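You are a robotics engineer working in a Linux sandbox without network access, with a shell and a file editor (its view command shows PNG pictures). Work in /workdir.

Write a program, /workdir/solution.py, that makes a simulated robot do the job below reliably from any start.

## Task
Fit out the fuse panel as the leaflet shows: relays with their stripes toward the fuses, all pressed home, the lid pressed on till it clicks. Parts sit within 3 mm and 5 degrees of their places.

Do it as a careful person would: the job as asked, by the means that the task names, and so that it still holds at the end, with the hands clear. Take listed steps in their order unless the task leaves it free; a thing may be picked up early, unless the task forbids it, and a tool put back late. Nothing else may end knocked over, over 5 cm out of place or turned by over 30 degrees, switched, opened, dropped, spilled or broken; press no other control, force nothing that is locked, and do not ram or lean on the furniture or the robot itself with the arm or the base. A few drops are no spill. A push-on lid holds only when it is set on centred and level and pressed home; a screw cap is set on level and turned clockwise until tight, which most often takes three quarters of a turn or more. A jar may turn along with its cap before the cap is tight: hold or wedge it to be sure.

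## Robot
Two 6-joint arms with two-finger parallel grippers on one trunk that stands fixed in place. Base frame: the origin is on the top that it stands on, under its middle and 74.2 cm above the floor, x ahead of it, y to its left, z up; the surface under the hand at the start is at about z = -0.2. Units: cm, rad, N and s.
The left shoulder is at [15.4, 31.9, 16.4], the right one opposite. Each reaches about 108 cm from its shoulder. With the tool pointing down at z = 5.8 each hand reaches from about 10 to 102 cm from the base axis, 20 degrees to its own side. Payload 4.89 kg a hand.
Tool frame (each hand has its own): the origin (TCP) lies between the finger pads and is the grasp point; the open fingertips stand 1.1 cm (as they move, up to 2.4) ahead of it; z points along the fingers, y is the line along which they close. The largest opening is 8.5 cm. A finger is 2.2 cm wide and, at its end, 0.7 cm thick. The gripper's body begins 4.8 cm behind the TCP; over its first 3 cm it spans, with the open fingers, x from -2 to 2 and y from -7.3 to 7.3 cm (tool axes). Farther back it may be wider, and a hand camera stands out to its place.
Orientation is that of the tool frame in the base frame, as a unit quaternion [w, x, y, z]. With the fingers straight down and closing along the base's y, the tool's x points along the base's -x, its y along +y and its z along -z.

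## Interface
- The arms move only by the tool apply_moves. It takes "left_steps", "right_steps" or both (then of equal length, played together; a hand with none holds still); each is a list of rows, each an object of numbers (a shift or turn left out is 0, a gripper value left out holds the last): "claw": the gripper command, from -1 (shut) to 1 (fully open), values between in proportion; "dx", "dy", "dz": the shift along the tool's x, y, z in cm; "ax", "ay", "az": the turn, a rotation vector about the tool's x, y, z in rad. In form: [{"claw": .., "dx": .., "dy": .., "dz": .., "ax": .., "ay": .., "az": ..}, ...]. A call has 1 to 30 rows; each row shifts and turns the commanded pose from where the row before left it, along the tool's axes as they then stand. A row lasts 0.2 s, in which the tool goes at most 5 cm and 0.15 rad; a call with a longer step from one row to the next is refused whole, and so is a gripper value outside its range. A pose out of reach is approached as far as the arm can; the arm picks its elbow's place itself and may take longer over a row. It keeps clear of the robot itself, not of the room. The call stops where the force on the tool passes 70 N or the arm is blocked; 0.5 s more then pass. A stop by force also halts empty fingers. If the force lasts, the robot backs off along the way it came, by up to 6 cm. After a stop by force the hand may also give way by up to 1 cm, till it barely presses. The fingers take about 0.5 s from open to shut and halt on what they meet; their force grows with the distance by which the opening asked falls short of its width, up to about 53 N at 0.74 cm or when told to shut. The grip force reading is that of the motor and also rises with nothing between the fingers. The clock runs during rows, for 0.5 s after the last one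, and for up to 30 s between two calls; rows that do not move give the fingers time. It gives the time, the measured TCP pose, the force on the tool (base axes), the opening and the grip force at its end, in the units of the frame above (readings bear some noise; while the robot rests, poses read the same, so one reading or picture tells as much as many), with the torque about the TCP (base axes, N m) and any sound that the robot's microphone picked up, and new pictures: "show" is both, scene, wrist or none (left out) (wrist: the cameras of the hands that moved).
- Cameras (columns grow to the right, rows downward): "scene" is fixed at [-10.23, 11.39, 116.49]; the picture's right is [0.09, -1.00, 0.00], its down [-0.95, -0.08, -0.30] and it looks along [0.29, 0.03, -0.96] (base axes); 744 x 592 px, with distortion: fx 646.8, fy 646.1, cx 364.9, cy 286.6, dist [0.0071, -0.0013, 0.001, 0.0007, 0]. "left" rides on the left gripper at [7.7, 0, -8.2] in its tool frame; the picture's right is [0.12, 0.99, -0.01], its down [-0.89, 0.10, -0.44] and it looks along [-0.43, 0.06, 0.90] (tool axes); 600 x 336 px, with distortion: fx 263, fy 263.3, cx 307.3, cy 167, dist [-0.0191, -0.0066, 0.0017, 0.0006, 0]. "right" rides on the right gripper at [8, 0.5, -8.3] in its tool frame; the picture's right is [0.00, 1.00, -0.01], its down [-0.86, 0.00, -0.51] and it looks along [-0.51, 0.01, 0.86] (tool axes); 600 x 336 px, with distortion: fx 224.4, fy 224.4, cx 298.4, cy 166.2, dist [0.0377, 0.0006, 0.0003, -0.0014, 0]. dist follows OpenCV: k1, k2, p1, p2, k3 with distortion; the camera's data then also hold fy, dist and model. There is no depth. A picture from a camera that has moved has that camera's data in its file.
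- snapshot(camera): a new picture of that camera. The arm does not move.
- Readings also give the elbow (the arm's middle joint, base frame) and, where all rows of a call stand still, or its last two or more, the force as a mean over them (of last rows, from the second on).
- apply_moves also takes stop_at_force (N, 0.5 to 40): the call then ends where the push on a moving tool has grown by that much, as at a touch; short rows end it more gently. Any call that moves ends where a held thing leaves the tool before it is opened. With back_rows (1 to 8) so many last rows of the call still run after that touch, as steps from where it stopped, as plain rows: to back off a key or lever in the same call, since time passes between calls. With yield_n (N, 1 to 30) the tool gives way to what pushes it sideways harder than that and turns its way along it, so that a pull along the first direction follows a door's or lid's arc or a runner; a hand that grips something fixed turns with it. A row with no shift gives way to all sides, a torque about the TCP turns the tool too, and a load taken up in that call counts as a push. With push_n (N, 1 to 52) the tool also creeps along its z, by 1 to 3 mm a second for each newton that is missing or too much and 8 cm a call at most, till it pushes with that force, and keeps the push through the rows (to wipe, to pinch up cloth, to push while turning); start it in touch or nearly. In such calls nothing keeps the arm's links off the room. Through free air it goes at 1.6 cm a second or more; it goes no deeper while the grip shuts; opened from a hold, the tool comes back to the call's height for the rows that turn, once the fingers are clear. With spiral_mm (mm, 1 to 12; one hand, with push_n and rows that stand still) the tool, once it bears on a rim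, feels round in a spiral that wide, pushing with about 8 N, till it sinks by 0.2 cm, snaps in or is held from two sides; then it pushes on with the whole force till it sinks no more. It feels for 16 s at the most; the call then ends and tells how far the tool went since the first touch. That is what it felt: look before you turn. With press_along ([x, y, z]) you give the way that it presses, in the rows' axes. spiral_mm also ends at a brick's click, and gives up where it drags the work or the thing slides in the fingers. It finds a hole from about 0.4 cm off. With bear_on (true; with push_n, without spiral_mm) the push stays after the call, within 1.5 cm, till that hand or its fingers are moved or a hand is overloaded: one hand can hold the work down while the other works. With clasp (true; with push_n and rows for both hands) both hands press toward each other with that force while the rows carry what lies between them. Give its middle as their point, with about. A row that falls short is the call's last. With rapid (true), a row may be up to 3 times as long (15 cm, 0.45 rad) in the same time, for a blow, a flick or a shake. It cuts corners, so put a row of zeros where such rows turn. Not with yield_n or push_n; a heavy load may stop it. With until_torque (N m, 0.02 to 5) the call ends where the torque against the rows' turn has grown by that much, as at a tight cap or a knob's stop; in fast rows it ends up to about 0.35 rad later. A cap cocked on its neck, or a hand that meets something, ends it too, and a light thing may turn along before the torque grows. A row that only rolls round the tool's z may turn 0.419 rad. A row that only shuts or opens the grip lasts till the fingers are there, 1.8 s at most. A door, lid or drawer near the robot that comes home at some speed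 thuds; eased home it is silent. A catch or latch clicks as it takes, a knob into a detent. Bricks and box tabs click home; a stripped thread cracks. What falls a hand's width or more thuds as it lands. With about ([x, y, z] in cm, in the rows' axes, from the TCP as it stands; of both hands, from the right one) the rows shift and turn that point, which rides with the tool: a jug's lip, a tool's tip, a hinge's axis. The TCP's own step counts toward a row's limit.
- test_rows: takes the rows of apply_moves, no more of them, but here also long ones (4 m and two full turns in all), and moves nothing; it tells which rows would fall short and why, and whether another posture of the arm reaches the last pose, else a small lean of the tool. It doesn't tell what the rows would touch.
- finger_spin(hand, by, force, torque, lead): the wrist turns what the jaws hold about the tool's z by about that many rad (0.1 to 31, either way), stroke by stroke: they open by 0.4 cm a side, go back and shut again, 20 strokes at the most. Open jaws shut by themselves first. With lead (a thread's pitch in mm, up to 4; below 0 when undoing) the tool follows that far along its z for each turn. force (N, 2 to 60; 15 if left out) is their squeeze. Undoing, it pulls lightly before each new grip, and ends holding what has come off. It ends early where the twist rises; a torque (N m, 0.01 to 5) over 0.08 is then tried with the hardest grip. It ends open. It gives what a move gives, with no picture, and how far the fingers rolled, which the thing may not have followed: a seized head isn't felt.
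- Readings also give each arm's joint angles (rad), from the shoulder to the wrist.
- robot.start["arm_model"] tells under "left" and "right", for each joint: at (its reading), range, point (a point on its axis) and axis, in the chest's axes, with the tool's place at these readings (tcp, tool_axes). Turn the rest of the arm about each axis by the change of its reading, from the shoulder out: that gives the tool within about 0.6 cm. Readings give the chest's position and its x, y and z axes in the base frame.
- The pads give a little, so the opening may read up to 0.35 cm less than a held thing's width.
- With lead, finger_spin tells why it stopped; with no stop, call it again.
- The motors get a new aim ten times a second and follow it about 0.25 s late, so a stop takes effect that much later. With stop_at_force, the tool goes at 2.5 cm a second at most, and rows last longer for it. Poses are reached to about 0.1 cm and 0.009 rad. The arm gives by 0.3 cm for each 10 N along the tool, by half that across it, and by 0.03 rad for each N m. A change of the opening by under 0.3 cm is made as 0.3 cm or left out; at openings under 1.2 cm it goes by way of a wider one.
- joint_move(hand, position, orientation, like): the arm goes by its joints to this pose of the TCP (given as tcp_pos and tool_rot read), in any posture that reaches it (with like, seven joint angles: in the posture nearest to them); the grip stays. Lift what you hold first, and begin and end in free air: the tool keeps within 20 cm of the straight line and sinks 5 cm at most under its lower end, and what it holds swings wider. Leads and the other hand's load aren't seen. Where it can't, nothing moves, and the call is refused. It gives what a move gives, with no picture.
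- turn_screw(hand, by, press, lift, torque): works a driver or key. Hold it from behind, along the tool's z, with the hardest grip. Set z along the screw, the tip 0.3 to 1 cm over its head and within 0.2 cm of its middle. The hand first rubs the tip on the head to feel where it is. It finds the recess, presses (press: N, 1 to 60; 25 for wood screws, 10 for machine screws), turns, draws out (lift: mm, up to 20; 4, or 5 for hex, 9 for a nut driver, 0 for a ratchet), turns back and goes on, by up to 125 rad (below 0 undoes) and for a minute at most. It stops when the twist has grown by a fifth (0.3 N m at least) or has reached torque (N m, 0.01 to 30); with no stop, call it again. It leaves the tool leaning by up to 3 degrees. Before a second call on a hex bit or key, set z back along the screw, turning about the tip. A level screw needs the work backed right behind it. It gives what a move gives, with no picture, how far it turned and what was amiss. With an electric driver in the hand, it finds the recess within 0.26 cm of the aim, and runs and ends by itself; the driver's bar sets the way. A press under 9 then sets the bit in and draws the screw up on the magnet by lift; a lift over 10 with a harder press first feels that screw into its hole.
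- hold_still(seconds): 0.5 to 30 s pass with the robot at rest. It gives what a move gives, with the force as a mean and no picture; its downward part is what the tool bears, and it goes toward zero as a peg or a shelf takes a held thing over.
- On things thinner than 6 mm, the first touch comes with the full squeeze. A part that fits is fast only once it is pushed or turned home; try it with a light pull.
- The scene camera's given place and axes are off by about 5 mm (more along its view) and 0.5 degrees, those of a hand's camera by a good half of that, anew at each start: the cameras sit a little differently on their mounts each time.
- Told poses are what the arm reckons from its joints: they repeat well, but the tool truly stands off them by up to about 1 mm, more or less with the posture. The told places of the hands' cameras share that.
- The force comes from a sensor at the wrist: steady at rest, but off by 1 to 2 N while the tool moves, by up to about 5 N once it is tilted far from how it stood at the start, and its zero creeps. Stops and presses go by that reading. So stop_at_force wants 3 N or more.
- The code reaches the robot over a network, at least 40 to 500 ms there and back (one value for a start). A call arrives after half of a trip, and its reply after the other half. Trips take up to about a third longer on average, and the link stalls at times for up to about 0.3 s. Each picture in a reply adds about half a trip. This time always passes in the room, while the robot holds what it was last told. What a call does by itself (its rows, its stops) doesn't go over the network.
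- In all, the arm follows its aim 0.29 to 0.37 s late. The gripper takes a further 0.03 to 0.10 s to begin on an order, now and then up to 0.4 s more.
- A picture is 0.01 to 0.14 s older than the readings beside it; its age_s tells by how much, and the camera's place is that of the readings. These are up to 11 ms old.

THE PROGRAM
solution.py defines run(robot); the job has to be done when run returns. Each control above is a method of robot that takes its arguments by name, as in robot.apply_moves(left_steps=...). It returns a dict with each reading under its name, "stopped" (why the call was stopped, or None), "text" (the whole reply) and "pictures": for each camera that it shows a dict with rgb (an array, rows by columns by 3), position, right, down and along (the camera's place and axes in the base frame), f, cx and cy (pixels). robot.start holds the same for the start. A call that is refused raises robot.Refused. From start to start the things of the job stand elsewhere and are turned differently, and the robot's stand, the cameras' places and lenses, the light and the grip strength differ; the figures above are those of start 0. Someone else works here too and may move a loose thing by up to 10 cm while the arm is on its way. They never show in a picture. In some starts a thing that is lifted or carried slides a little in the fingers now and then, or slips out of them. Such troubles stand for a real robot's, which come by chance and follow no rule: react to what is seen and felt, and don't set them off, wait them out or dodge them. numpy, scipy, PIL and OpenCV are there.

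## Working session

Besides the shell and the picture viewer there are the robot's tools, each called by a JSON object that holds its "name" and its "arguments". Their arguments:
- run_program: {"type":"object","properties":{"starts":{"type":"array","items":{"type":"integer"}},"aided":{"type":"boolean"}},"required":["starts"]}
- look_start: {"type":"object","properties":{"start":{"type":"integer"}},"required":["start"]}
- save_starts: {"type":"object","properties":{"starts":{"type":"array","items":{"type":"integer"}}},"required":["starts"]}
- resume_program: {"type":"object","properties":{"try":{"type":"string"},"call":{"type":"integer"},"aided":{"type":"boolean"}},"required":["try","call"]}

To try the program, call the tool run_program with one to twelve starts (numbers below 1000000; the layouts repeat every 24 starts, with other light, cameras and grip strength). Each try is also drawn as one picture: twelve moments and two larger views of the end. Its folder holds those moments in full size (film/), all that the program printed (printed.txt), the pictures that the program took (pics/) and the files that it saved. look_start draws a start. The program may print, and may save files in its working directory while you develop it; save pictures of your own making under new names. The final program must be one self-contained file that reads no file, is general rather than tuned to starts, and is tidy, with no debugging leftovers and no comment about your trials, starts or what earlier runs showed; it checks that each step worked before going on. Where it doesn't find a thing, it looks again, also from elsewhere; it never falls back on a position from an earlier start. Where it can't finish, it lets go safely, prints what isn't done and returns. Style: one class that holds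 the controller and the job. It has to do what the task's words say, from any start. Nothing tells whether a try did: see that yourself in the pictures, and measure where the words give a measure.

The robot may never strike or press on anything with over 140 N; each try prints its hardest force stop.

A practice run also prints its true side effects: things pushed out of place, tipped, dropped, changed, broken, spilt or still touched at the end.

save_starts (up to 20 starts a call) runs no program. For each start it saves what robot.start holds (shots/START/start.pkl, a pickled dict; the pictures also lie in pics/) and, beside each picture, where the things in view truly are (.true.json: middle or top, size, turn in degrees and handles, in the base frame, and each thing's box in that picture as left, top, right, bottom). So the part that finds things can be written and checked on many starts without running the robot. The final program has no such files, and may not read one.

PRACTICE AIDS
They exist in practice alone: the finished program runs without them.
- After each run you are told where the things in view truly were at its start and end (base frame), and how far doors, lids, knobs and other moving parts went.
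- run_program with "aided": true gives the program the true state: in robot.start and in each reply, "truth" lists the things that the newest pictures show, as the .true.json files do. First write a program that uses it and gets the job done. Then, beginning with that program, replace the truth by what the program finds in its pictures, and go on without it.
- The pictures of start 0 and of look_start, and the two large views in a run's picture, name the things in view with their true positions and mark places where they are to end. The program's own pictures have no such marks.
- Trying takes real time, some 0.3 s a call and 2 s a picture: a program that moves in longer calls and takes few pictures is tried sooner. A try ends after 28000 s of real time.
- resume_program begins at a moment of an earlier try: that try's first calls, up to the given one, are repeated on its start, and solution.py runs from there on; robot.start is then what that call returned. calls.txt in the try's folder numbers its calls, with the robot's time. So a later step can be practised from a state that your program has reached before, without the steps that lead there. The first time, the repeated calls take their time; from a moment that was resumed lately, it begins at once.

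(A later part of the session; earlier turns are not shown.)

```bash
cd /workdir && ls runs/038_start144/film runs/038_start144/pics | head -60; ls runs/038_start144/pics | wc -l; cat runs/038_start144/printed.txt; tail -30 runs/038_start144/calls.txt | cut -c1-160
```

```text
runs/038_start144/film:
00_0s.png
01_44s.png
02_112s.png
03_169s.png
04_251s.png
05_352s.png
06_548s.png
07_764s.png
08_957s.png
09_1122s.png
10_1386s.png
11_1605s.png

runs/038_start144/pics:
000_left.json
000_left.png
000_right.json
000_right.png
000_scene.json
000_scene.png
004_right.json
004_right.png
007_right.json
007_right.png
010_right.json
010_right.png
012_right.json
012_right.png
015_right.json
015_right.png
017_right.json
017_right.png
020_right.json
020_right.png
024_left.json
024_left.png
026_left.json
026_left.png
029_left.json
029_left.png
031_left.json
031_left.png
034_left.json
034_left.png
036_left.json
036_left.png
039_left.json
039_left.png
041_left.json
041_left.png
044_left.json
044_left.png
046_left.json
046_left.png
049_left.json
049_left.png
053_right.json
053_right.png
055_right.json
332
fit_seat[(1, 4)]: the fuse did not go home
The panel is fitted out and its lid is on.
716 1530.7 s apply_moves
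717 1532.2 s apply_moves
718 1533.4 s apply_moves
719 1534.6 s apply_moves
720 1536.6 s apply_moves
721 1540.5 s apply_moves
722 1540.7 s snapshot
723 1545.1 s apply_moves
724 1545.3 s snapshot
725 1548.5 s apply_moves
726 1548.7 s snapshot
727 1551.2 s apply_moves
728 1551.4 s snapshot
729 1553.9 s apply_moves
730 1554.1 s snapshot
731 1565.4 s apply_moves
732 1566.6 s apply_moves
733 1567.8 s apply_moves
734 1568.0 s snapshot
735 1572.0 s apply_moves
736 1573.2 s apply_moves
737 1575.2 s apply_moves
738 1579.0 s apply_moves
739 1580.2 s apply_moves
740 1583.4 s apply_moves
741 1596.2 s apply_moves
742 1597.4 s apply_moves
743 1599.4 s apply_moves
744 1602.5 s apply_moves
745 1604.9 s apply_moves
```

View /workdir/runs/039_start163/film.png

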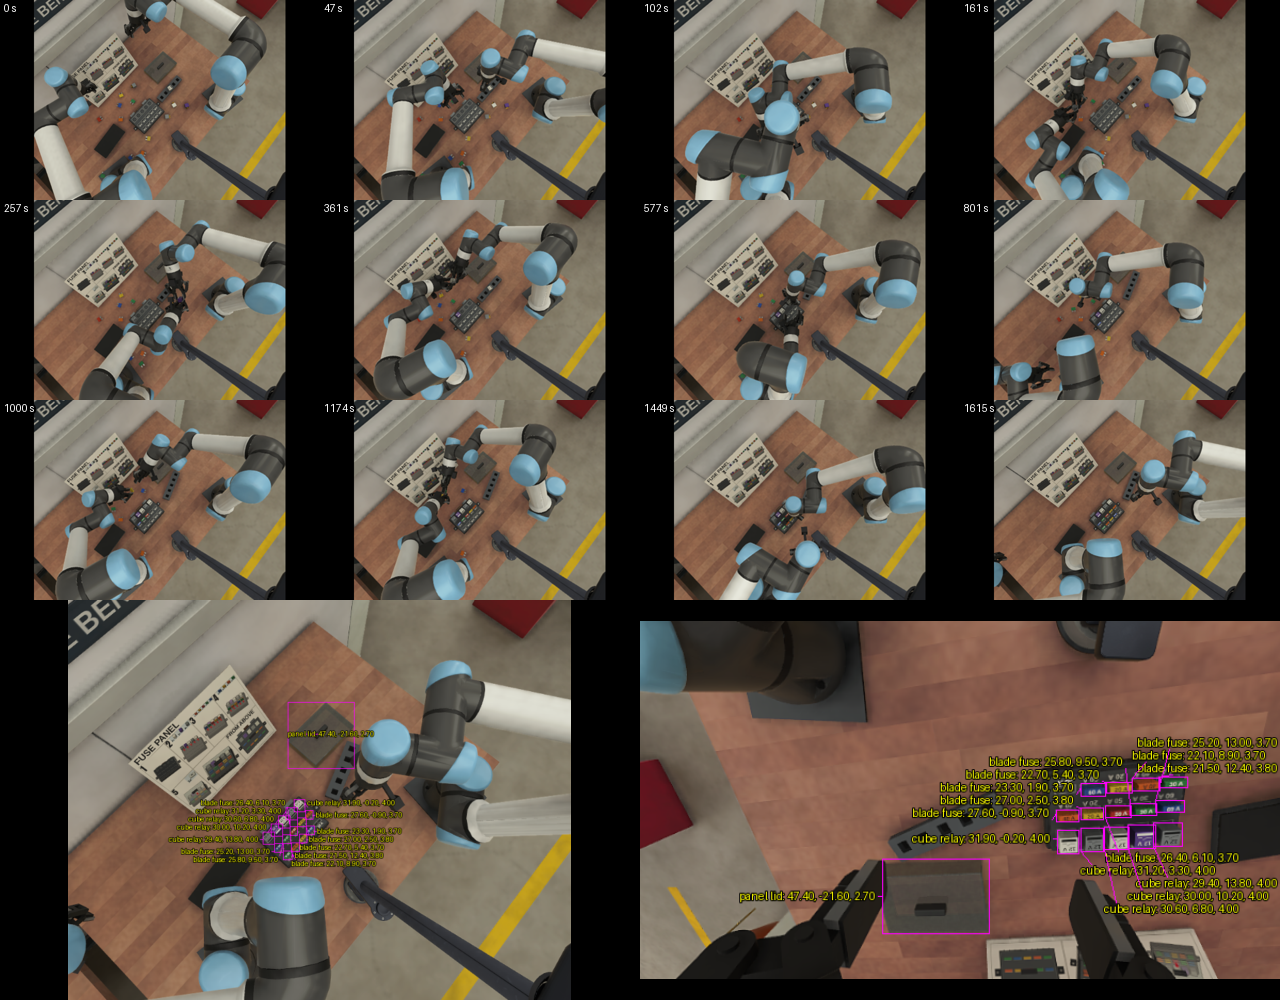

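```bash
cd /workdir && sed -n 420,800p solution.py
```

```text
        return self.opening(hand)

    def route(self, hand, goal, opening):
        """Joint angles of the corners of a clear way to the goal, or None."""
        start = self.inverse(hand, self.aim[hand])[0]
        other = self.arm_balls(OTHER[hand])
        sweep = np.array([60, 60, 50, 28, 25, 11])

        def spare(joints):
            return np.minimum(self.clearance(hand, joints, opening), ball_gap(self.body(hand, joints, opening).all, other) - 2)

        if ball_gap(self.body(hand, goal, opening).all, other) < 0.8:
            return None
        ends = np.array([start, goal])
        owed = np.minimum(spare(ends), 0) - 0.2

        def free(a, b):
            way = np.linspace(a, b, int(np.abs(b - a) @ sweep / 2) + 2)
            allowed = np.minimum((owed + 0.05 * np.abs(way[:, None] - ends) @ sweep).min(1), 0)
            return all(np.all(spare(way[::stride]) >= allowed[::stride]) for stride in (6, 1))

        if free(start, goal):
            return [start, goal]
        vias = start + self.random.uniform(0, 1, (1200, 1)) * (goal - start)
        vias += self.random.normal(size=vias.shape) * np.geomspace(0.05, 1, len(vias))[:, None] / JOINT_COST
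        vias = vias[np.all((vias > JOINT_LOW) & (vias < JOINT_HIGH), 1)]
        vias = vias[self.inverse(hand, self.forward(hand, vias)[0])[1] & (spare(vias) > 0.3)]
        vias = vias[np.argsort(self.effort(start, vias) + self.effort(goal, vias))]
        firsts, lasts = [], []
        for via in np.vstack([vias[:40], vias[40::5]]):
            leaves, arrives = free(start, via), free(via, goal)
            if leaves and arrives:
                return [start, via, goal]
            pairs = [(via, last) for last in lasts[-3:] if leaves] + [(first, via) for first in firsts[-3:] if arrives]
            for pair in pairs:
                if free(*pair):
                    return [start, *pair, goal]
            firsts += [via] * leaves
            lasts += [via] * arrives
        return None

    @staticmethod
    def effort(a, b):
        return norm((b - a) * JOINT_COST, axis=-1)

    def drive(self, hand, corners, opening=None):
        """Play a way in joint space as rows."""
        way = np.vstack([np.linspace(a, b, int(np.abs(b - a).sum() / 0.015) + 2) for a, b in zip(corners, corners[1:])])
        poses = self.forward(hand, way)[0]
        stride = 4.0 if self.held[hand] is None else 2.8
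        kept, last = [], 0
        for i in range(1, len(way)):
            offset, twist = step_between(poses[last], poses[i])
            if norm(offset) > stride - 0.5 or norm(twist) > 0.13 or np.abs(way[i] - way[last]).max() > 0.17 or i == len(way) - 1:
                kept.append(poses[i])
                last = i
        self.follow(hand, kept, opening)

    def make_room(self, hand, space, gap):
        """Swing an arm to the nearest resting posture that leaves the given balls clear; tells whether it could."""
        now = self.joints(hand)
        rests = np.array([(pan, lift, elbow, lift + elbow, np.pi / 2, now[5]) for pan in np.arange(-1.6, 2.5, 0.1)
                          for lift, elbow in ((-0.3, 2.1), (-0.5, 2.0), (-0.35, 1.45))])
        gaps = ball_gap(self.body(hand, rests).all, self.arm_balls(OTHER[hand]))
        rests = rests[(self.clearance(hand, rests) > 0) & (gaps > min(3, gaps.max() - 0.3))]
        cost = self.effort(now, rests) + 2 * np.maximum(gap - ball_gap(self.body(hand, rests).all, space), 0)
        for rest in rests[np.argsort(cost)[:4]]:
            corners = self.route(hand, rest, self.opening(hand))
            if corners:
                self.drive(hand, corners)
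                return True
        return False

    def try_travel(self, hand, goal, opening, space):
        """Take an arm to these joint angles; the other arm gives way, also out of the further space named."""
        other = OTHER[hand]
        widest = max(opening or 0, self.opening(hand))
        needed = np.vstack([self.body(hand, goal, widest).all, *space])
        busy = other in self.way_out
        corners = self.route(hand, goal, widest) if busy or ball_gap(needed, self.arm_balls(other)) > 2.5 else None
        for gap in (5, 15):
            if corners is None and not busy:
                swept = self.body(hand, np.linspace(self.joints(hand), goal, 6), widest).all.reshape(-1, 4)
                if self.make_room(other, np.vstack([needed, swept - (0, 0, 0, 2)]), gap):
                    corners = self.route(hand, goal, widest)
        if corners is not None:
            self.drive(hand, corners, opening)
        return corners is not None

    def travel(self, hand, pose, opening=None, onward=None):
        """Take a hand to a pose through free air, and clear the space for the pose that it is to go on to."""
        offset, twist = map(norm, step_between(self.aim[hand], pose))
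        if offset < 1 and twist < 0.1 and (opening is None or abs(opening - self.opening(hand)) < 0.3):
            return self.settle(hand, pose)
        space = () if onward is None else self.body(hand, self.inverse(hand, onward)[0], opening).all
        for _ in range(2):
            if self.try_travel(hand, self.inverse(hand, pose)[0], opening, space):
                return self.settle(hand, pose)
            self.make_room(hand, self.arm_balls(OTHER[hand]), 15)
        raise RuntimeError(f"the {hand} arm finds no clear way")

    def creep(self, hand, goal):
        """Go straight in among things until something is touched; tells how much of the way is left."""
        self.way_out.setdefault(hand, self.aim[hand])
        touched = self.line(hand, goal, 0.5, pressing=True, stop_at_force=6)
        left = norm((goal - self.tool(hand))[:3, 3])
        return left if touched or left > 0.4 else 0.0

    def push(self, hand, force, lowest):
        """Push straight down in small steps until a click, a force or a height is reached, then ease off."""
        start, clicks = self.tool(hand), self.clicks
        for _ in range(12):
            load, strayed = np.array(self.reply[hand + "_force"]), (self.tool(hand) - start)[:3, 3]
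            if self.clicks > clicks or load[2] > force - 3 or self.tool(hand)[2, 3] < lowest:
                break
            step = np.append((load / 100 - strayed)[:2], -min(0.45, (force - load[2]) / STIFFNESS))
            if self.line(hand, shift(step) @ self.aim[hand], 0.25, pressing=True):
                break
        self.line(hand, self.tool(hand), 1, pressing=True)

    def is_held_in(self, hand):
        """Whether what a hand grips resists a light nudge to either side."""
        rest, loads = self.aim[hand], []
        for nudge in (0.25, -0.25, 0):
            self.line(hand, rest @ shift(nudge * Y), pressing=True)
            loads.append(self.reply[hand + "_force"] @ rest[:3, 1])
        return loads[1] - loads[0] > 6

    def back_out(self, hand):
        if hand in self.way_out:
            self.line(hand, self.way_out.pop(hand), 1.5)

    # ------------------------------------------------------------------ cameras

    @staticmethod
    def told_pose(picture):
        return frame(picture["position"], picture["along"], picture["down"])

    def mount(self, hand):
        """The told place of a hand's camera in its tool frame."""
        mean = np.mean(self.mounts[hand], 0)
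        return frame(mean[:3, 3], mean[:3, 2], mean[:3, 1])

    def look(self, hand):
        """A new picture of a hand's camera, with the distance at which the robot itself blocks each ray."""
        picture = self.robot.snapshot(camera=hand)["pictures"][hand]
        told = self.told_pose(picture)
        self.mounts[hand].append(inv(self.tool(hand)) @ told)
        if hand not in self.rays:
            height, width = picture["rgb"].shape[:2]
            matrix = np.array([[picture["f"], 0, picture["cx"]], [0, picture["fy"], picture["cy"]], [0, 0, 1]])
            flat = cv2.undistortPoints(grid(range(height), range(width))[:, None, ::-1].copy(), matrix, np.array(picture["dist"]))
            self.rays[hand] = unit(np.insert(flat.reshape(height, width, 2), 2, 1, -1)).astype(np.float32)
        view = Item(hand=hand, picture=picture, told=told, pose=told @ self.lens[hand], tool=told @ inv(self.mount(hand)),
                    tone=self.tone(cv2.GaussianBlur(picture["rgb"].astype(np.float32), (0, 0), 0.7)))
        rays = self.rays[hand][1::3, 1::3]
        depth = np.full(rays.shape[:2], 999, np.float32)
        balls = np.vstack([self.mast()] + [self.body(side, self.joints(side), fine=True).all for side in HANDS])
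        for *centre, radius in carry_balls(inv(view.pose), balls):
            if norm(centre) > radius + 2.5:
                along = rays @ np.float32(centre)
                miss = np.dot(centre, centre) - along ** 2
                hit = (along > 0) & (miss < (1.1 * radius + 0.1) ** 2)
                depth[hit] = np.minimum(depth[hit], along[hit] - np.sqrt(np.maximum(radius ** 2 - miss[hit], 0)))
        view.robot = cv2.resize(depth, view.tone.shape[1::-1], interpolation=cv2.INTER_NEAREST)
        return view

    @staticmethod
    def tone(rgb):
        """Colours as log brightness, log red over green and log blue over green."""
        red, green, blue = np.moveaxis(np.log(np.asarray(rgb, np.float32) + 15), -1, 0)
        return np.stack([(red + green + blue) / 3, red - green, blue - green], -1)

    @staticmethod
    def project(view, points):
        """Pixel columns and rows of points; those out of the lens's field come out far off the picture."""
        local = (points - view.pose[:3, 3]) @ view.pose[:3, :3]
        depth = np.maximum(local[..., 2], 1e-3)
        x, y = local[..., 0] / depth, local[..., 1] / depth
        picture = view.picture
        k1, k2, p1, p2, k3 = picture["dist"]
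        r = np.minimum(x * x + y * y, 4)
        gain = 1 + r * (k1 + r * (k2 + r * k3)) + 2 * np.clip(p1 * y + p2 * x, -0.1, 0.1)
        return np.stack([(x * gain + p2 * r) * picture["f"] + picture["cx"],
                         (y * gain + p1 * r) * picture["fy"] + picture["cy"]], -1)

    @staticmethod
    def sample(image, pixels):
        """An image's values at any array of pixel places; zero off the picture."""
        flat = np.clip(pixels, -9, 9999).reshape(-1, 2).astype(np.float32)
        places = np.pad(flat, ((0, -len(flat) % 1024), (0, 0))).reshape(-1, 1024, 2)
        values = cv2.remap(image, places, None, cv2.INTER_LINEAR).reshape((-1,) + image.shape[2:])
        return values[:len(flat)].reshape(pixels.shape[:-1] + image.shape[2:])

    def in_sight(self, view, points, depth=None):
        """Which points are in the picture and not hidden, by the robot or by what a depth image holds."""
        pixels = np.rint(self.project(view, points))
        inside = np.all((pixels > 2) & (pixels < np.subtract(view.robot.shape[::-1], 3)), -1)
        return inside & (self.sample(view.robot if depth is None else depth, pixels) > norm(points - view.pose[:3, 3], axis=-1) - 0.2)

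    @staticmethod
    def ray_depth(eye, rays, boxes):
        """How far rays from one point go until they meet a box."""
        depth = np.full(rays.shape[:-1], 999, np.float32)
        for pose, half in boxes:
            origin, slope = (eye - pose[:3, 3]) @ pose[:3, :3], 1 / (rays @ pose[:3, :3] + 1e-9)
            enter, leave = (-origin * slope - half * np.abs(slope)).max(-1), (-origin * slope + half * np.abs(slope)).min(-1)
            depth = np.where((enter < leave) & (leave > 0), np.minimum(depth, enter), depth)
        return depth.astype(np.float32)

    def look_at(self, target, side, distance, hands=HANDS, down=None, loyalty=6.0):
        """Take a picture of a point from about the given side and distance; down sets the picture's turn."""
        target = np.asarray(target, float)
        leeway = np.interp(range(130), (0, 70, 129), (0, 0.6, 1.5))
        sides = unit(unit(side) + self.random.normal(size=(130, 3)) * leeway[:, None] + np.outer(ramp(leeway, 0.6, 1), Z))
        lengths = distance * (1 + self.random.uniform(0, 0.6, 130) * leeway)[sides[:, 2] > 0.35]
        sides = sides[sides[:, 2] > 0.35]
        eyes = target + sides * lengths[:, None]
        blocked = self.ray_depth(target, sides, [b for b in self.obstacles() if box_distance(target, [b]) > 0.9]) < lengths
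        sight = np.insert(np.linspace(eyes, target, 12, axis=1)[:, 1:], 3, 1.5, -1)
        angles = np.arange(0, 2 * np.pi, np.pi / 8)
        downs = np.stack([np.cos(angles), np.sin(angles), 0 * angles], -1)
        options = []
        for hand in hands:
            gaze = frame(self.mount(hand)[:3, 3], (-0.27, 0, 1), -X)
            joints, reached = self.inverse(hand, frame(eyes[:, None], -sides[:, None], downs) @ inv(gaze))
            arm = self.body(hand, joints, WIDEST)
            links = np.concatenate([arm.root, arm.forearm], -2)
            shaded = np.minimum(ball_gap(links, sight[:, None]), ball_gap(sight, self.posts(hand))[:, None]) < 0
            cost = loyalty * (norm(sides - unit(side), axis=1) + lengths / distance)[:, None] + 20 * (blocked[:, None] | shaded)
            crowded = ball_gap(arm.all, self.arm_balls(OTHER[hand])) < 2.5
            cost += self.effort(self.joints(hand), joints) + crowded * (50 if self.held[OTHER[hand]] else 1.5)
            if down is not None:
                cost += loyalty * norm(downs - down, axis=1)
            cost[~reached | (self.clearance(hand, joints, WIDEST) < 0.3)] = np.inf
            options += [(cost[i, j], hand, joints[i, j], sight[i]) for i, j in enumerate(cost.argmin(1)) if cost[i, j] < np.inf]
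        for _, hand, joints, sight in sorted(options, key=lambda option: option[0])[:20:4]:
            if self.try_travel(hand, joints, WIDEST, () if self.held[OTHER[hand]] else sight):
                return self.look(hand)
        raise RuntimeError("no camera can be brought to look there")

    # ------------------------------------------------------------------ the panel

    @staticmethod
    def seat_kind(seat):
        return "fuse" if seat[0] else "relay"

    def seat_pose(self, seat, hand=None):
        """The pose of a part that is pressed home in this seat, as the given hand reckons it."""
        row, column = seat
        head = np.array([(column - 2) * PITCH, ROWS[row], BODY[self.seat_kind(seat)][2]]) * self.scale
        return self.panel_for.get(hand, self.panel) @ frame(head, -Z, Y)

    def outline_points(self):
        """Points on the white outlines of the sockets at scale 1, and the direction across the line at each."""
        points, across = [], []
        for row, column in SEATS:
            width, height = OUTLINE[self.seat_kind((row, column))]
            middle = np.array([(column - 2) * PITCH, ROWS[row], 0])
            for side, share in product((-0.5, 0.5), (-0.25, 0.25)):
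                points += [middle + (share * width, side * height, 0), middle + (side * width, share * (height - 1), 0)]
                across += [Y, X]
        return np.array(points), np.array(across)

    def climb(self, score, start, spread, rounds=14, count=150):
        """Maximise a score over parameter rows by drawing ever closer round the best ones."""
        best, spread = np.array(start, float), np.array(spread, float)
        for _ in range(rounds):
            samples = best + self.random.normal(size=(count, len(best))) * spread
            samples[0] = best
            elite = samples[np.argsort(-score(samples))[:count // 12]]
            spread = 0.45 * spread + 0.45 * np.sqrt(np.mean((elite - best) ** 2, 0))
            best = np.average(elite, 0, np.linspace(1, 0.1, len(elite)) ** 2)
        return best, float(score(best[None])[0])

    @staticmethod
    def upright(place):
        """Poses from rows that begin with x, y, z and a turn about the vertical."""
        return shift(place[..., :3]) @ spin(Z, place[..., 3])

    def outline_score(self, view, blur):
        """A score for rows of x, y, z, turn and scale: how well the outlines meet bright lines in the picture."""
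        points, _ = self.outline_points()
        blank = np.array([((column - 2) * PITCH + u, v, 0) for column in range(5) for u in (-0.5, 0.5) for v in (4.7, 3.7, 1.4, -3)])
        grey = view.picture["rgb"].mean(-1).astype(np.float32)
        lines = cv2.morphologyEx(np.log(grey + 15), cv2.MORPH_TOPHAT, np.ones((5, 5)))
        lines = cv2.GaussianBlur(np.minimum(lines, 0.4), (0, 0), blur)

        def score(rows):
            place = self.upright(rows)
            on, off = (self.sample(lines, self.project(view, carry(place, p * rows[:, 4, None, None]))) for p in (points, blank))
            return on.mean(1) - off.mean(1)
        return score

    def find_panel(self, view):
        """The panel's rough pose from a wide picture, or None."""
        rows = grid(np.arange(15, 48, 0.7), np.arange(-25, 25, 0.7), [self.table + 3.5], np.arange(-2.3, -0.8, 0.08), [0.96])
        coarse, fine = self.outline_score(view, 2), self.outline_score(view, 1)
        scores = np.concatenate([coarse(batch) for batch in np.array_split(rows, 20)])
        fits = [self.climb(fine, rows[i], (0.3, 0.3, 0, 0.03, 0.03)) for i in np.argsort(-scores)[:8]]
        row, quality = max(fits, key=lambda fit: fit[1])
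        return self.upright(row) if quality > 0.05 else None

    def measure_outlines(self, view, row):
        """Where the outlines cross the picture: which were seen, a pixel on each, and its normal there."""
        points, across = self.outline_points()
        along = np.cross(Z, across)
        offsets = np.arange(-0.36, 0.361, 0.02)

        def pixels(local):
            return self.project(view, carry(self.upright(row), local * row[4]))

        strips = points[:, None, None] + offsets[:, None, None] * across[:, None, None] + np.linspace(-0.3, 0.3, 9)[:, None] * along[:, None, None]
        profile = self.sample(view.picture["rgb"].mean(-1).astype(np.float32), pixels(strips)).mean(-1)
        ridge = profile[:, 10:-10] - np.maximum(profile[:, :-20], profile[:, 20:])
        window = ridge.argmax(1)[:, None] + np.arange(21)
        peak = np.take_along_axis(profile, window, 1)
        weight = np.maximum(peak - peak.max(1, keepdims=True) + ridge.max(1, keepdims=True) / 2, 1e-6)
        found = points + np.average(offsets[window], 1, weight)[:, None] * across
        normal = unit(pixels(found + 0.1 * along) - pixels(found))[:, ::-1] * (1, -1)
        seen = (ridge.max(1) > 10) & self.in_sight(view, carry(self.upright(row), points * row[4]))
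        return seen, pixels(found), normal

    def calibrate(self, hand, views):
        """Fit the panel's pose and size, and the true place of this hand's camera, to pictures of the outlines."""
        points, _ = self.outline_points()
        guess = np.r_[self.panel[:3, 3], np.arctan2(self.panel[1, 0], self.panel[0, 0]), self.scale]
        marks = []
        for view in views:
            rows = guess + grid(*[np.arange(-1.5, 1.6, 0.25)] * 2, [0], [0], np.arange(-0.12, 0.13, 0.03))
            row = rows[self.outline_score(view, 2.5)(rows).argmax()]
            marks.append(self.measure_outlines(view, self.climb(self.outline_score(view, 1), row, (0.15, 0.15, 0, 0.015, 0.02))[0]))

        def misfit(values):
            world = carry(self.upright(values), points * values[4])
            lens = shift(values[5:8]) @ turn(values[8:])
            errors = [dot(self.project(Item(picture=view.picture, pose=view.told @ lens), world) - pixel, normal)[seen]
                      for view, (seen, pixel, normal) in zip(views, marks)]
            return np.concatenate(errors + [values[5:8], values[8:] * 60])

        fit = least_squares(misfit, np.r_[guess, np.zeros(6)], loss="soft_l1", f_scale=0.3, x_scale="jac")
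        if np.median(np.abs(fit.fun)) > 0.4 or len(fit.fun) < 50 * len(views):
            raise RuntimeError("the pictures of the panel do not agree")
        self.lens[hand] = shift(fit.x[5:8]) @ turn(fit.x[8:])
        self.panel_for[hand] = self.upright(fit.x)
        share = 1 / len(self.panel_for)
        both = guess + share * (fit.x[:5] - guess)
        self.panel, self.scale = self.upright(both), both[4]
        self.table = both[2] - PANEL_HEIGHT * self.scale

    def study_panel(self, hand):
        """Look at the panel from several sides with one hand, and calibrate on it."""
        right, back, _, middle = self.panel[:3].T
        toward = INWARD[hand] * right
        stations = [(Z + 0.27 * toward, -toward, 17), (Z - 0.6 * back, back, 18), (Z + 0.2 * back, back, 27), (Z - 0.27 * toward, toward, 17)]
        views = [self.look_at(middle - down, side, distance, [hand], down, loyalty=30) for side, down, distance in stations]
        self.calibrate(hand, views)

    # ------------------------------------------------------------------ the leaflet

    def sheet(self, rows):
        """Leaflet poses from rows of x, y, z, turn, width, slope and lean."""
        return self.upright(rows) @ spin(X, rows[..., 5]) @ spin(Z, rows[..., 6])

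    def drawing_score(self, view, drawings, margin):
        """A score for leaflet rows: how much darker the drawings are than the paper just round them."""
        ring = np.array([(a, b, 0) for edge in (-1, 1) for along in (-0.8, -0.4, 0.4, 0.8) for a, b in ((edge, along), (along, edge))])
        inner, outer = (np.vstack([carry(shift((u, v, 0)) @ spin(Z, tilt), ring * (wide + grow, high + grow, 0))
                                   for u, v, wide, high, tilt in drawings]) for grow in (-margin, margin))
        light = cv2.GaussianBlur(view.tone[..., 0], (0, 0), 1.5)

        def score(rows):
            ink, paper = (self.sample(light, self.project(view, carry(self.sheet(rows), points * rows[:, 4, None, None])))
                          for points in (inner, outer))
            return np.mean(np.tanh(2 * (paper - ink)) * (ink > 2), 1)
        return score

    def find_leaflet(self, view):
        """The leaflet as a wide picture shows it, or None."""
        rows = grid(np.arange(38, 70, 1.2), np.arange(-35, 35, 1.2), [self.table], np.arange(-2.1, -1, 0.1), [43], [LEAFLET_SLOPE], [0])
        coarse, fine = self.drawing_score(view, DRAWINGS, 0.025), self.drawing_score(view, DRAWINGS, 0.012)
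```

```bash
cd /workdir && ls dev; cat dev/build.sh
```

```text
_res.py
b_lid.py
b_swap.py
ba0.py
base.py
build.sh
caps.py
collect.py
colours.py
cover.py
crop.py
dry.py
ed.py
final_a.py
forces.py
kin.py
log.py
mont.py
off.py
probe.py
r2.py
resume.py
show.py
snaps.py
sol.py
spirals.py
t_bound.py
t_close.py
t_col.py
t_depth.py
t_find.py
t_grasp.py
t_grip.py
t_grip_sum.py
t_head.py
t_head2.py
t_lid.py
t_m2.py
t_m3.py
t_mast.py
t_peaks.py
t_probe.py
t_probe2.py
t_probe3.py
t_short.py
t_shove.py
t_x.py
t_y.py
vis.py
#!/bin/bash
# usage: build.sh [hook]
cd /workdir; cat src/*.py > dev/sol.py
if [ -n "$1" ]; then cat dev/sol.py dev/$1.py > solution.py; else cp dev/sol.py solution.py; fi
python3 -m py_compile solution.py
```

```bash
cd /workdir && grep -n "    def \|# -----" solution.py | sed -n 55,200p; ls src; wc -l src/*
```

```text
614:    def in_sight(self, view, points, depth=None):
621:    def ray_depth(eye, rays, boxes):
630:    def look_at(self, target, side, distance, hands=HANDS, down=None, loyalty=6.0):
661:    # ------------------------------------------------------------------ the panel
664:    def seat_kind(seat):
667:    def seat_pose(self, seat, hand=None):
673:    def outline_points(self):
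684:    def climb(self, score, start, spread, rounds=14, count=150):
696:    def upright(place):
700:    def outline_score(self, view, blur):
708:        def score(rows):
714:    def find_panel(self, view):
723:    def measure_outlines(self, view, row):
729:        def pixels(local):
743:    def calibrate(self, hand, views):
753:        def misfit(values):
770:    def study_panel(self, hand):
778:    # ------------------------------------------------------------------ the leaflet
780:    def sheet(self, rows):
784:    def drawing_score(self, view, drawings, margin):
791:        def score(rows):
797:    def find_leaflet(self, view):
806:    def hue(self, hand, rgb):
811:    def read_leaflet(self, view):
830:    # ------------------------------------------------------------------ fitting shapes to pictures
832:    def balanced(self, view):
836:    def appraise(self, view, boxes):
851:        def lighter_than(ground):
859:    def across(self, view, points, along, offsets):
867:    def box_score(self, views, size, colour=None):
874:        def score(poses):
894:    def fit_box(self, score, pose, spread, normal=None):
898:        def poses(rows):
905:    def pin_score(self, views, kind, pose):
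926:    def print_score(self, views, kind, colour, near):
934:        def pattern(values):
937:        def score(poses):
946:    def by_stripe(printed, pose):
953:    # ------------------------------------------------------------------ finding loose things
955:    def nearest_views(self, views, point, count):
959:    def colour_at(self, views, point):
975:    def colour_gap(a, b, tint=0.0, glare=0.0):
981:    def chart(self, views, cells):
989:    def bench_cells(self):
994:    def find_large(self, kind, views):
1014:    def patch_score(self, views, size, centre):
1023:    def find_lid(self, views, place):
1030:        def score(poses):
1042:    def kind_of(self, colour):
1045:    def fit_body(self, views, point, size, tone):
1064:    def fit_part(self, views, point):
1083:    def find_parts(self, views, centre, radius):
1104:    # ------------------------------------------------------------------ keeping track of the bench
1106:    def stray(self, spread):
1110:    def find_landmarks(self):
1123:    def study_leaflet(self, hand):
1128:    def survey(self):
1144:    def look_round(self, point, direction, distance, count):
1150:    def note_large(self, kind, views):
1158:    def note_parts(self, views, centre, radius):
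1174:    def part_for(self, seat, near):
1179:        def misfit(part, place):
1192:    def locate(self, seat):
1213:    def locate_lid(self):
1228:    # ------------------------------------------------------------------ picking up and setting down
1230:    def best_reach(self, hand, goals, costs, opening, boxes, best=None):
1254:    def approach(self, choice, opening=None):
1257:    def span(self, thing, axis):
1263:    def by_head(grip):
1267:    def pad_contact(self, thing, holds, width):
1275:    def grasps(self, thing, axis):
1301:    def plan_grasp(self, thing):
1311:    def centred(self, thing, grip, width):
1319:    def close_on(self, hand, thing, pose):
1328:    def release(self, hand, play):
1334:    def pick_up(self, thing, choice):
1362:    def fingertip_poses(self, spots, leans):
1368:    def hold_down(self, hand, holder, pins):
1379:    def free_places(self, room):
1386:    def set_down(self, hand):
1407:    def plan_shove(self, part):
1433:    def shove_clear(self, part):
1446:    # ------------------------------------------------------------------ from hand to hand
1448:    def head_hold(self, part):
1455:    def passable(self, part):
1459:    def plan_meeting(self, giver):
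1499:    def meet(self, giver):
1510:    def measure_grip(self, hand, views):
1520:        def score(poses):
1528:    def hand_over(self, giver):
1545:    # ------------------------------------------------------------------ pressing home
1547:    def hover(self, hand, homes):
1556:    def feel_in(self, hand, home, engagement):
1564:        def deep():
1574:    def press_on(self, hand, home, engagement):
1591:    def plug_in(self, hand, seat):
1616:    # ------------------------------------------------------------------ the job
1618:    def fit_seat(self, seat):
1635:    def check_seats(self):
1651:    def fit_lid(self):
1665:    def recover(self, afresh):
1675:    def let_go(self, hand):
1682:    def insist(self, tries, step, *arguments):
1695:    def get_bearings(self):
1707:    def stand_clear(self):
1712:    def work(self):
00_head.py
05_math.py
10_body.py
20_motion.py
30_camera.py
40_panel.py
45_leaflet.py
50_things.py
55_survey.py
60_grasp.py
70_pass.py
80_job.py
   60 src/00_head.py
   84 src/05_math.py
  137 src/10_body.py
  269 src/20_motion.py
  109 src/30_camera.py
  117 src/40_panel.py
   52 src/45_leaflet.py
  274 src/50_things.py
  124 src/55_survey.py
  218 src/60_grasp.py
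   99 src/70_pass.py
  188 src/80_job.py
 1731 total
```

```bash
cd /workdir && sed -n 1130,1480p solution.py
```

```text
        right, back, _, middle = self.panel[:3].T
        views = []
        for hand in HANDS:
            side = INWARD[hand]
            stations = [(middle + side * u * right + v * back - 4 * Z, Z - 0.35 * np.sign(v) * back, back)
                        for u, v in ((10, 2), (13, 15), (40, 17), (42, -6), (13, -16))]
            for target, toward, down in stations + [((10, 26 * side, 0), (0.3, -0.3 * side, 1), X)]:
                views.append(self.look_at(target + self.stray(2), toward + self.stray(0.1), 31, [hand], down, loyalty=10))
        self.large = {}
        for kind in ("lid", "fuse holder", "relay holder"):
            self.note_large(kind, views)
        corners = [self.shoulder(hand) + (x, y * INWARD[hand], 0) for x, y in ((-9, 9), (-9, -9), (9, -9)) for hand in HANDS]
        self.hunches = self.note_parts(views, middle, 99)[1][:6] + corners

    def look_round(self, point, direction, distance, count):
        """Pictures of a point from several sides."""
        sides = carry(spin(Z, np.arctan2(direction[1], direction[0]) + 2 * np.pi * np.arange(count) / count), [(0.45, 0, 1)])
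        views = [self.look_at(point, sides[0, 0], distance)]
        return views + [self.look_at(point, side, distance, [views[0].hand]) for side in sides[1:, 0]]

    def note_large(self, kind, views):
        for view in views:
            self.appraise(view, self.fixtures(self.large.get(kind)))
        thing = self.find_large(kind, views)
        if thing:
            self.large[kind] = thing
        return thing

    def note_parts(self, views, centre, radius):
        """Bring the list of loose parts up to date; tells those that the views show, and the unclear spots."""
        for view in views:
            self.appraise(view, self.fixtures())
        (found, unclear), kept = self.find_parts(views, centre, radius), []
        for old in self.parts:
            place = self.middle(old)
            same = [new for new in found if norm(self.middle(new) - place) < 1.8]
            for new in same:
                new.failures = old.failures
            watched = norm(place - centre) < radius - 1 and self.nearest_views(views, place, 1)
            gone = norm(place - centre) < 1 or (watched and self.chart(views, place) < 0.4)
            kept += [old] * (not same and not gone)
        self.parts = kept + found
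        return found, unclear

    def part_for(self, seat, near):
        """The loose part for a seat, or None. The real colours lie a little off the printed ones, all the same way."""
        tint, glare = grid(np.linspace(-0.35, 0.35, 15), np.linspace(-0.3, 0.4, 8)).T
        seats = [seat] + [other for other in SEATS if other not in self.seated and other != seat]

        def misfit(part, place):
            return np.minimum(self.colour_gap(part.colour, self.plan[place], tint, glare), 3) ** 2 + 9 * (part.kind != self.seat_kind(place))

        costs = np.full((len(tint), len(seats), len(self.parts) + len(seats)), 6.0)
        for (i, place), (j, part) in product(enumerate(seats), enumerate(self.parts)):
            doubt = 2 * ramp(-part.quality, -0.58, -0.42) * (1 + part.failures)
            costs[:, i, j] = misfit(part, place) + doubt + (i == 0) * (0.1 * (norm(self.middle(part) - near) > 4) + 0.06 * min(part.failures, 3))
        pairings = [linear_sum_assignment(cost) for cost in costs]
        totals = [cost[pairs].sum() for cost, pairs in zip(costs, pairings)] + tint ** 2 + glare ** 2
        totals += sum(misfit(part, place) for place, part in self.seated.items())
        choice = pairings[totals.argmin()][1][0]
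        return self.parts[choice] if choice < len(self.parts) else None

    def locate(self, seat):
        """The part for a seat, just seen from close by."""
        place, surveyed = self.panel[:3, 3], False
        for _ in range(12):
            part = self.part_for(seat, place)
            if part:
                place = self.middle(part)
                seen, _ = self.note_parts(self.look_round(place, part.pose[:3, 2] + self.stray(0.2 + part.failures), 19, 2), place, 8)
                part = self.part_for(seat, place)
                if any(part is new for new in seen) and norm(self.middle(part) - place) < 4:
                    return part
                self.lost_at = place
            elif self.lost_at is not None or self.hunches:
                place = self.hunches.pop(0) if self.lost_at is None else self.lost_at
                place, self.lost_at = np.append(place[:2], self.table + 1), None
                self.note_parts(self.look_round(place, self.stray(1), 30, 3), place, 22)
            elif not surveyed:
                self.survey()
                surveyed = True
        raise RuntimeError("the part is not to be found")

    def locate_lid(self):
        """The lid, just seen from close by."""
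        for _ in range(4):
            if "lid" not in self.large and self.lost_at is None:
                self.survey()
                self.lost_at = self.panel[:3, 3]
            place = self.middle(self.large.pop("lid")) if "lid" in self.large else self.lost_at
            place, self.lost_at = np.append(place[:2], self.table + 5), None
            lid = self.find_lid(self.look_round(place, self.stray(1), 30, 4), place)
            if lid:
                self.large["lid"] = lid
                if norm((self.middle(lid) - place)[:2]) < 6:
                    return lid
        raise RuntimeError("the lid is not to be found")

    # ------------------------------------------------------------------ picking up and setting down

    def best_reach(self, hand, goals, costs, opening, boxes, best=None):
        """Improve on the best choice so far with the cheapest of these tool poses that the hand can go straight in to."""
        best = best or Item(cost=np.inf, hand=None)
        joints, reached = self.inverse(hand, goals[:, None] @ shift(np.outer((-STANDOFF, 0), Z)))
        reached = reached.all(1) & (np.abs(joints[:, 0] - joints[:, 1]).max(1) < 0.7)
        costs = np.where(reached, costs + 0.15 * self.effort(self.joints(hand), joints[:, 0]), np.inf)
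        balls = self.hand_balls(opening, fine=True)
        wanted = np.clip(0.75 - 0.1 * balls[:, 2], 0.5, 1.5)
        for batch in np.array_split(np.argsort(costs), len(costs) // 60 + 1):
            batch = batch[costs[batch] < best.cost]
            if not len(batch):
                break
            arm_room = self.clearance(hand, joints[batch], opening, hand_too=False).min(1)
            batch, arm_room = batch[arm_room > -1], arm_room[arm_room > -1]
            if len(batch):
                near = [piece for piece in boxes if box_distance(goals[batch, :3, 3], [piece]).min() < 4 + 2 * piece[1].max()]
                points = carry(goals[batch, None] @ shift(np.outer((-3, 0), Z)), balls[:, :3])
                room = np.minimum(box_distance(points, near), points[..., 2] - self.table + 9 * (balls[:, 2] > -2))
                room = ((room - balls[:, 3]) / wanted).min((1, 2))
                totals = np.where(room > 0, costs[batch] + 3 * ramp(room, 1, 0) ** 2 + np.interp(arm_room, (-1, 0, 1.5), (12, 1, 0)), np.inf)
                if totals.min() < best.cost:
                    best = Item(cost=totals.min(), hand=hand, goal=goals[batch[totals.argmin()]], opening=opening)
        return best

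    def approach(self, choice, opening=None):
        self.travel(choice.hand, choice.goal @ shift(-STANDOFF * Z), opening, choice.goal)

    def span(self, thing, axis):
        """A thing's width along one of its axes, and the point that ends midway between the jaws."""
        size = self.size(thing) + abs(axis[2]) * BELOW_BODY[thing.kind][2] * self.scale * Z
        return np.abs(axis) @ size, size * Z / 2

    @staticmethod
    def by_head(grip):
        """Whether a part can be plugged in as it is held: from above, with the fingers between the rows."""
        return (grip[..., 2, 2] > 0.95) & (np.abs(grip[..., 1, 1]) > 0.9)

    def pad_contact(self, thing, holds, width):
        """For tool poses in a thing's frame: the area that both pads bear on, and how much they leave free below its head."""
        pads = carry(holds, grid((-width / 2, width / 2), np.linspace(-1, 1, 11), self.tip(width) - np.arange(0.1, 3.2, 0.2))[:, (1, 0, 2)])
        size = self.size(thing)
        depth = size / 2 - np.abs(pads - size * Z / 2) + 9 * (np.abs(holds[..., None, :3, 1]) > 0.8)
        areas = [0.04 * pad.sum(-1) for pad in np.split(ramp(depth.min(-1), -0.1, 0.1), 2, -1)]
        return np.minimum(*areas), np.where(depth[..., :2].min(-1) > -0.3, pads[..., 2], 9).min(-1) - 0.1

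    def grasps(self, thing, axis):
        """Tool poses that close on a thing along one of its axes, and how poor each is."""
        (width, centre), size = self.span(thing, axis), self.size(thing)
        bottom = self.middle(thing)[2] - np.abs(thing.pose[2, :3]) @ size / 2
        floor = (bottom if bottom > self.table + 0.4 else self.table) + 0.15
        turns = grid(np.arange(32) * np.pi / 16, (0, -0.1, 0.1, -0.25, 0.25), (0, -0.25, 0.25))
        holds = frame(centre, np.roll(axis, 1), axis) @ spin(Y, turns[:, 0]) @ spin(Z, turns[:, 2]) @ spin(X, turns[:, 1])
        downward = -(thing.pose @ holds)[:, 2, 2]
        costs = 2.5 * (1 - downward) + np.abs(turns) @ (0, 5, 10)
        places = grid(np.arange(-1.5, 1.6, 0.25), [0], np.arange(-0.3, 1, 0.3) - self.tip(width))
        holds, costs = (holds[downward > 0.45, None] @ shift(places)).reshape(-1, 4, 4), np.repeat(costs[downward > 0.45], len(places))
        goals = thing.pose @ holds
        tips = carry(goals, grid((-1.1, 1.1), (-width / 2 - 1, width / 2 + 1), [self.tip(width)]))
        raised = np.maximum(floor - tips[..., 2].min(1), 0) / -goals[:, 2, 2]
        distinct = (raised < 0.3) | (np.resize(places[:, 2], len(holds)) == places[0, 2])
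        holds, costs = (holds @ shift(-np.outer(raised, Z)))[distinct], costs[distinct]
        area, free = self.pad_contact(thing, holds, width)
        ready = self.by_head(holds) | (thing.kind == "lid")
        passable = (axis[2] == 0) & (holds[:, 2, 2] < 0.22) & (free > 0.48 * size[2])
        aside, ahead = carry(inv(holds), [centre])[:, 0, ::2].T
        costs += np.where(ready, np.abs(aside) + np.abs(self.tip(width) - ahead - 0.6) + 20 * (1 - holds[:, 2, 2]) * (thing.kind != "lid"),
                          np.where(passable, 3 * np.maximum(holds[:, 2, 2], 0), 6 + 2 * axis[2]))
        usable = area > 0.4
        goals = thing.pose @ holds[usable, None] @ spin(Z, (0, np.pi))
        return goals.reshape(-1, 4, 4), np.repeat(costs[usable] + 1 / area[usable], 2)

    def plan_grasp(self, thing):
        best, boxes = None, self.obstacles(thing)
        for axis in [Y] if thing.kind == "lid" else [X, Y, Z]:
            goals, costs = self.grasps(thing, axis)
            costs += 0.5 * thing.failures * self.random.uniform(size=len(costs))
            costs += 6 * sum(norm((goals - end) * (0, 0, 9, 1), axis=(1, 2)) < 3 for end in self.dead_ends)
            for (play, extra), hand in product(((1.8, 0), (1.1, 0.5), (0.6, 1.5)), HANDS):
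                best = self.best_reach(hand, goals, costs + extra, self.span(thing, axis)[0] + play, boxes, best)
        return best

    def centred(self, thing, grip, width):
        """A grip as the jaws make it: they centre a thing, and turn it parallel to the pads unless they stay wider than it is."""
        axis = np.eye(3)[np.abs(grip[1, :3]).argmax()]
        lean = np.cross(grip[:3, :3] @ axis * np.sign(grip[1, :3] @ axis), Y)
        span, centre = self.span(thing, axis)
        pivot = carry(grip, [centre])[0]
        return shift(pivot * (1, 0, 1)) @ turn(lean * ramp(width - span, 0.3, 0.1)) @ shift(-pivot) @ grip

    def close_on(self, hand, thing, pose):
        """Shut the jaws on a thing at this pose, and see that they stop at its width."""
        grip, before = inv(self.tool(hand)) @ pose, self.opening(hand)
        axis, width = np.eye(3)[np.abs(grip[1, :3]).argmax()], self.jaws(hand, 0)
        if not self.size(thing) @ axis - 0.45 < width < self.span(thing, axis)[0] + 0.3 + 2 * norm(np.cross(grip[1, :3], axis)):
            self.jaws(hand, before)
            raise RuntimeError(f"the jaws did not close on the {thing.kind}")
        self.held[hand] = Item(**{**vars(thing), "grip": self.centred(thing, grip, width), "width": width})

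    def release(self, hand, play):
        thing, self.held[hand] = self.held[hand], None
        thing.pose = self.tool(hand) @ thing.grip
        self.jaws(hand, thing.width + play)
        return thing

    def pick_up(self, thing, choice):
        """Take hold of a thing as planned and lift it; tells the hand."""
        hand = choice.hand
        if hand is None:
            raise RuntimeError(f"the {thing.kind} is out of reach")
        self.approach(choice, choice.opening)
        view = self.look(hand)
        self.appraise(view, [])
        spots = carry(thing.pose, grid((-0.25, 0.25), (-0.25, 0.25), (0.25, 0.75)) * self.size(thing))
        if np.sum(self.in_sight(view, spots, view.depth) & (self.chart([view], spots) < 0.3)) > 3:
            raise RuntimeError(f"the {thing.kind} is no longer where it was")
        short = self.creep(hand, choice.goal)
        if short > 0.5:
            self.dead_ends.append(choice.goal)
            raise RuntimeError("the hand was held up on the way down")
        if short:
            self.line(hand, self.aim[hand] @ shift(-0.2 * Z))
        self.close_on(hand, thing, thing.pose)
        self.parts = [part for part in self.parts if part is not thing]
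        self.large.pop(thing.kind, None)
        pins = self.boxes_of(thing)[1][0][:3, 3]
        for holder in self.large.values():
            if holder.kind != "lid" and thing.pose[2, 2] < -0.7 and box_distance(pins, self.boxes_of(holder)) < 0.3:
                self.hold_down(OTHER[hand], holder, pins)
        self.back_out(hand)
        self.back_out(OTHER[hand])
        return hand

    def fingertip_poses(self, spots, leans):
        """Tool poses that set the shut fingertips on these spots from above, and a cost for the lean of each."""
        heading, lean, roll = grid(np.arange(16) * np.pi / 8, leans, (0, np.pi)).T
        poses = shift(spots)[:, None] @ spin(Z, heading) @ spin(Y, np.pi + lean) @ spin(Z, roll) @ shift(-self.tip(0) * Z)
        return poses.reshape(-1, 4, 4), np.tile(3 * lean, len(spots))

    def hold_down(self, hand, holder, pins):
        """Set the fingertips on a holder, so that it stays behind when a part is pulled out of it."""
        spots = carry(holder.pose, grid(np.linspace(-0.4, 0.4, 9), [0], [-0.5]) * self.size(holder))
        goals, costs = self.fingertip_poses(spots, (0.3, 0.6, 0.85))
        gaps = ball_gap(self.body(hand, self.inverse(hand, goals)[0], 0).all, self.arm_balls(OTHER[hand]))
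        costs += np.where(gaps > 1, 0.3 * norm(goals[:, :3, 3] - pins, axis=1), np.inf)
        choice = self.best_reach(hand, goals, costs, 0, self.obstacles(holder))
        if choice.hand:
            self.approach(choice, 0)
            self.creep(hand, shift(-1.5 * Z) @ choice.goal)

    def free_places(self, room):
        """Level poses on the bench, and a cost that is low where it is clear and easy to reach."""
        cells = self.bench_cells()[::5, ::5].reshape(-1, 3)
        costs = np.maximum(room - box_distance(cells, self.obstacles()), 0) + norm((cells - 36 * X) * (0.16, 0.06, 0), axis=1)
        best, angles = np.argsort(costs)[:25], np.arange(12) * np.pi / 6
        return (shift(cells[best, None]) @ spin(Z, angles)).reshape(-1, 4, 4), np.repeat(costs[best], len(angles))

    def set_down(self, hand):
        """Put what a hand holds on a clear part of the bench."""
        thing = self.held[hand]
        thing.pose = min(CUBE_TURNS, key=lambda rest: (rest @ inv(thing.grip))[2, 2])
        lowest = min(pose[2, 3] - np.abs(pose[2, :3]) @ half for pose, half in self.boxes_of(thing))
        fingers = carry_balls(thing.pose @ inv(thing.grip), self.hand_balls(thing.width, fine=True))
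        lowest = min(lowest, np.min(fingers[:, 2] - fingers[:, 3]))
        places, costs = self.free_places(14 if thing.kind == "lid" else 7)
        goals = places @ shift((0.05 - lowest) * Z - self.middle(thing) * (1, 1, 0)) @ thing.pose @ inv(thing.grip)
        choice = self.best_reach(hand, goals, costs, thing.width + 1.5, self.obstacles())
        if choice.hand is None:
            raise RuntimeError(f"there is no place to set the {thing.kind} down")
        self.approach(choice)
        self.creep(hand, choice.goal)
        self.release(hand, 1.5)
        if thing.kind == "lid":
            self.large["lid"] = thing
        else:
            self.parts.append(thing)
        self.back_out(hand)

    def plan_shove(self, part):
        """Where to set the shut fingertips down behind a hemmed-in part, and the stroke that takes it to open bench."""
        middle, boxes = self.middle(part), self.obstacles(part)
        outline = np.vstack([carry(pose, grid(*[(-1, 0, 1)] * 3) * half) for pose, half in self.boxes_of(part)])
        outline[:, 2] = middle[2]
        posts = np.vstack([self.posts(hand) for hand in HANDS])
        level = min(part.pose[:3, :3].T, key=lambda axis: abs(axis[2])) * (1, 1, 0)
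        lengths, best = np.arange(0, 10, 0.5), Item(cost=np.inf, hand=None)
        for eighth in range(8):
            way = spin(Z, eighth * np.pi / 4)[:3, :3] @ unit(level)
            places = outline + lengths[:, None, None] * way
            gaps = np.min([box_distance(places, boxes).min(1), ball_gap(np.insert(places, 3, 3, -1), posts) / 2, self.inland(places).min(1) / 2], 0)
            gains = (np.minimum(gaps, 2.2) - gaps[0] - 0.05 * lengths) * (np.minimum.accumulate(gaps) > min(gaps[0], 0) - 0.25)
            if gains.max() < 0.3:
                continue
            behind = np.max((middle - outline) @ way) + 1.4
            stroke = (lengths[gains.argmax()] + 0.6) * way
            goals, costs = self.fingertip_poses(middle - behind * way + np.outer((-0.2, 0.1), Z), (0, 0.3))
            swept = [(shift(-share * stroke) @ pose, half) for pose, half in boxes for share in (0, 0.33, 0.67, 1)]
            for hand in HANDS:
                joints, reached = self.inverse(hand, shift(stroke) @ goals)
                cramped = ~reached | (self.clearance(hand, joints, 0, hand_too=False) < 0)
                best = self.best_reach(hand, goals, costs + eighth % 2 + 4 * cramped - 2 * gains.max(), 0, swept, best)
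                vars(best).setdefault("stroke", stroke)
        return best

    def shove_clear(self, part):
        choice = self.plan_shove(part)
        hand = choice.hand
        if hand is None:
            raise RuntimeError(f"the {part.kind} is out of the fingers' reach")
        self.approach(choice, 0)
        if self.creep(hand, choice.goal):
            self.line(hand, shift(0.2 * Z) @ self.aim[hand])
        self.creep(hand, shift(choice.stroke) @ self.aim[hand])
        self.way_out[hand] = self.aim[hand] @ shift(-STANDOFF * Z)
        self.back_out(hand)
        part.pose = shift(0.7 * choice.stroke) @ part.pose

    # ------------------------------------------------------------------ from hand to hand

    def head_hold(self, part):
        """The pose of the taking tool in a held part's frame. Its fingers pass between the giver's only on a fuse."""
        size = self.size(part)
        free = self.pad_contact(part, inv(part.grip), part.width)[1]
        depth = min(1.5 * self.scale, np.inf if part.kind == "fuse" and part.width > 2 * size[1] else free - 0.15)
        return shift((depth - self.tip(size[1])) * Z)

    def passable(self, part):
        hold = inv(part.grip)
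        return abs(hold[2, 1]) < 0.5 and hold[2, 2] < 0.35 and self.pad_contact(part, hold, part.width)[1] > (0.9 if part.kind == "relay" else 0.6)

    def plan_meeting(self, giver):
        """Where a held part is to change hands, and the taking tool's pose in its frame."""
        part, taker = self.held[giver], OTHER[giver]
        openings = {giver: part.width + 1.6, taker: self.size(part)[1] + 1.4}
        count = 5000
        places = self.random.uniform((20, -32, self.table + 11), (48, 32, self.table + 24), (count, 3))
        toward = INWARD[giver] * Y + self.random.normal(size=(count, 3)) * (0.7, 0, 0.25)
        poses = frame(places, toward, self.random.normal(size=(count, 3))) @ inv(frame(0 * Z, part.grip[2, :3] - Z, (0.5, 0.6, 0.1)))
        poses[0] = self.aim[giver] @ part.grip
        below = poses[:, :3, 3] * (1, 1, 0) + self.table * Z
        risk = 2 * ramp(box_distance(below, self.fixtures()), 8, 0) + 0.1 * poses[:, 2, 3]
        risk[0] = -9 if norm(poses[0, :3, 3] - self.aim[taker][:3, 3]) < 2 * STANDOFF else np.inf
        best = Item(cost=np.inf)
        for hold in self.head_hold(part) @ spin(Z, (0, np.pi)):
            holds = {giver: inv(part.grip), taker: hold}
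            balls = {hand: self.hand_balls(openings[hand], fine=True) for hand in HANDS}
            if any(ball_gap(carry_balls(holds[hand], balls[hand][balls[hand][:, 2] < -1.5]),
                            carry_balls(holds[OTHER[hand]], balls[OTHER[hand]])) < 0.1 for hand in HANDS):
                continue
            joints, costs = {}, risk.copy()
            for hand in HANDS:
                joints[hand], reached = self.inverse(hand, (poses @ holds[hand])[:, None] @ shift(np.outer((0, -STANDOFF - 1), Z)))
```

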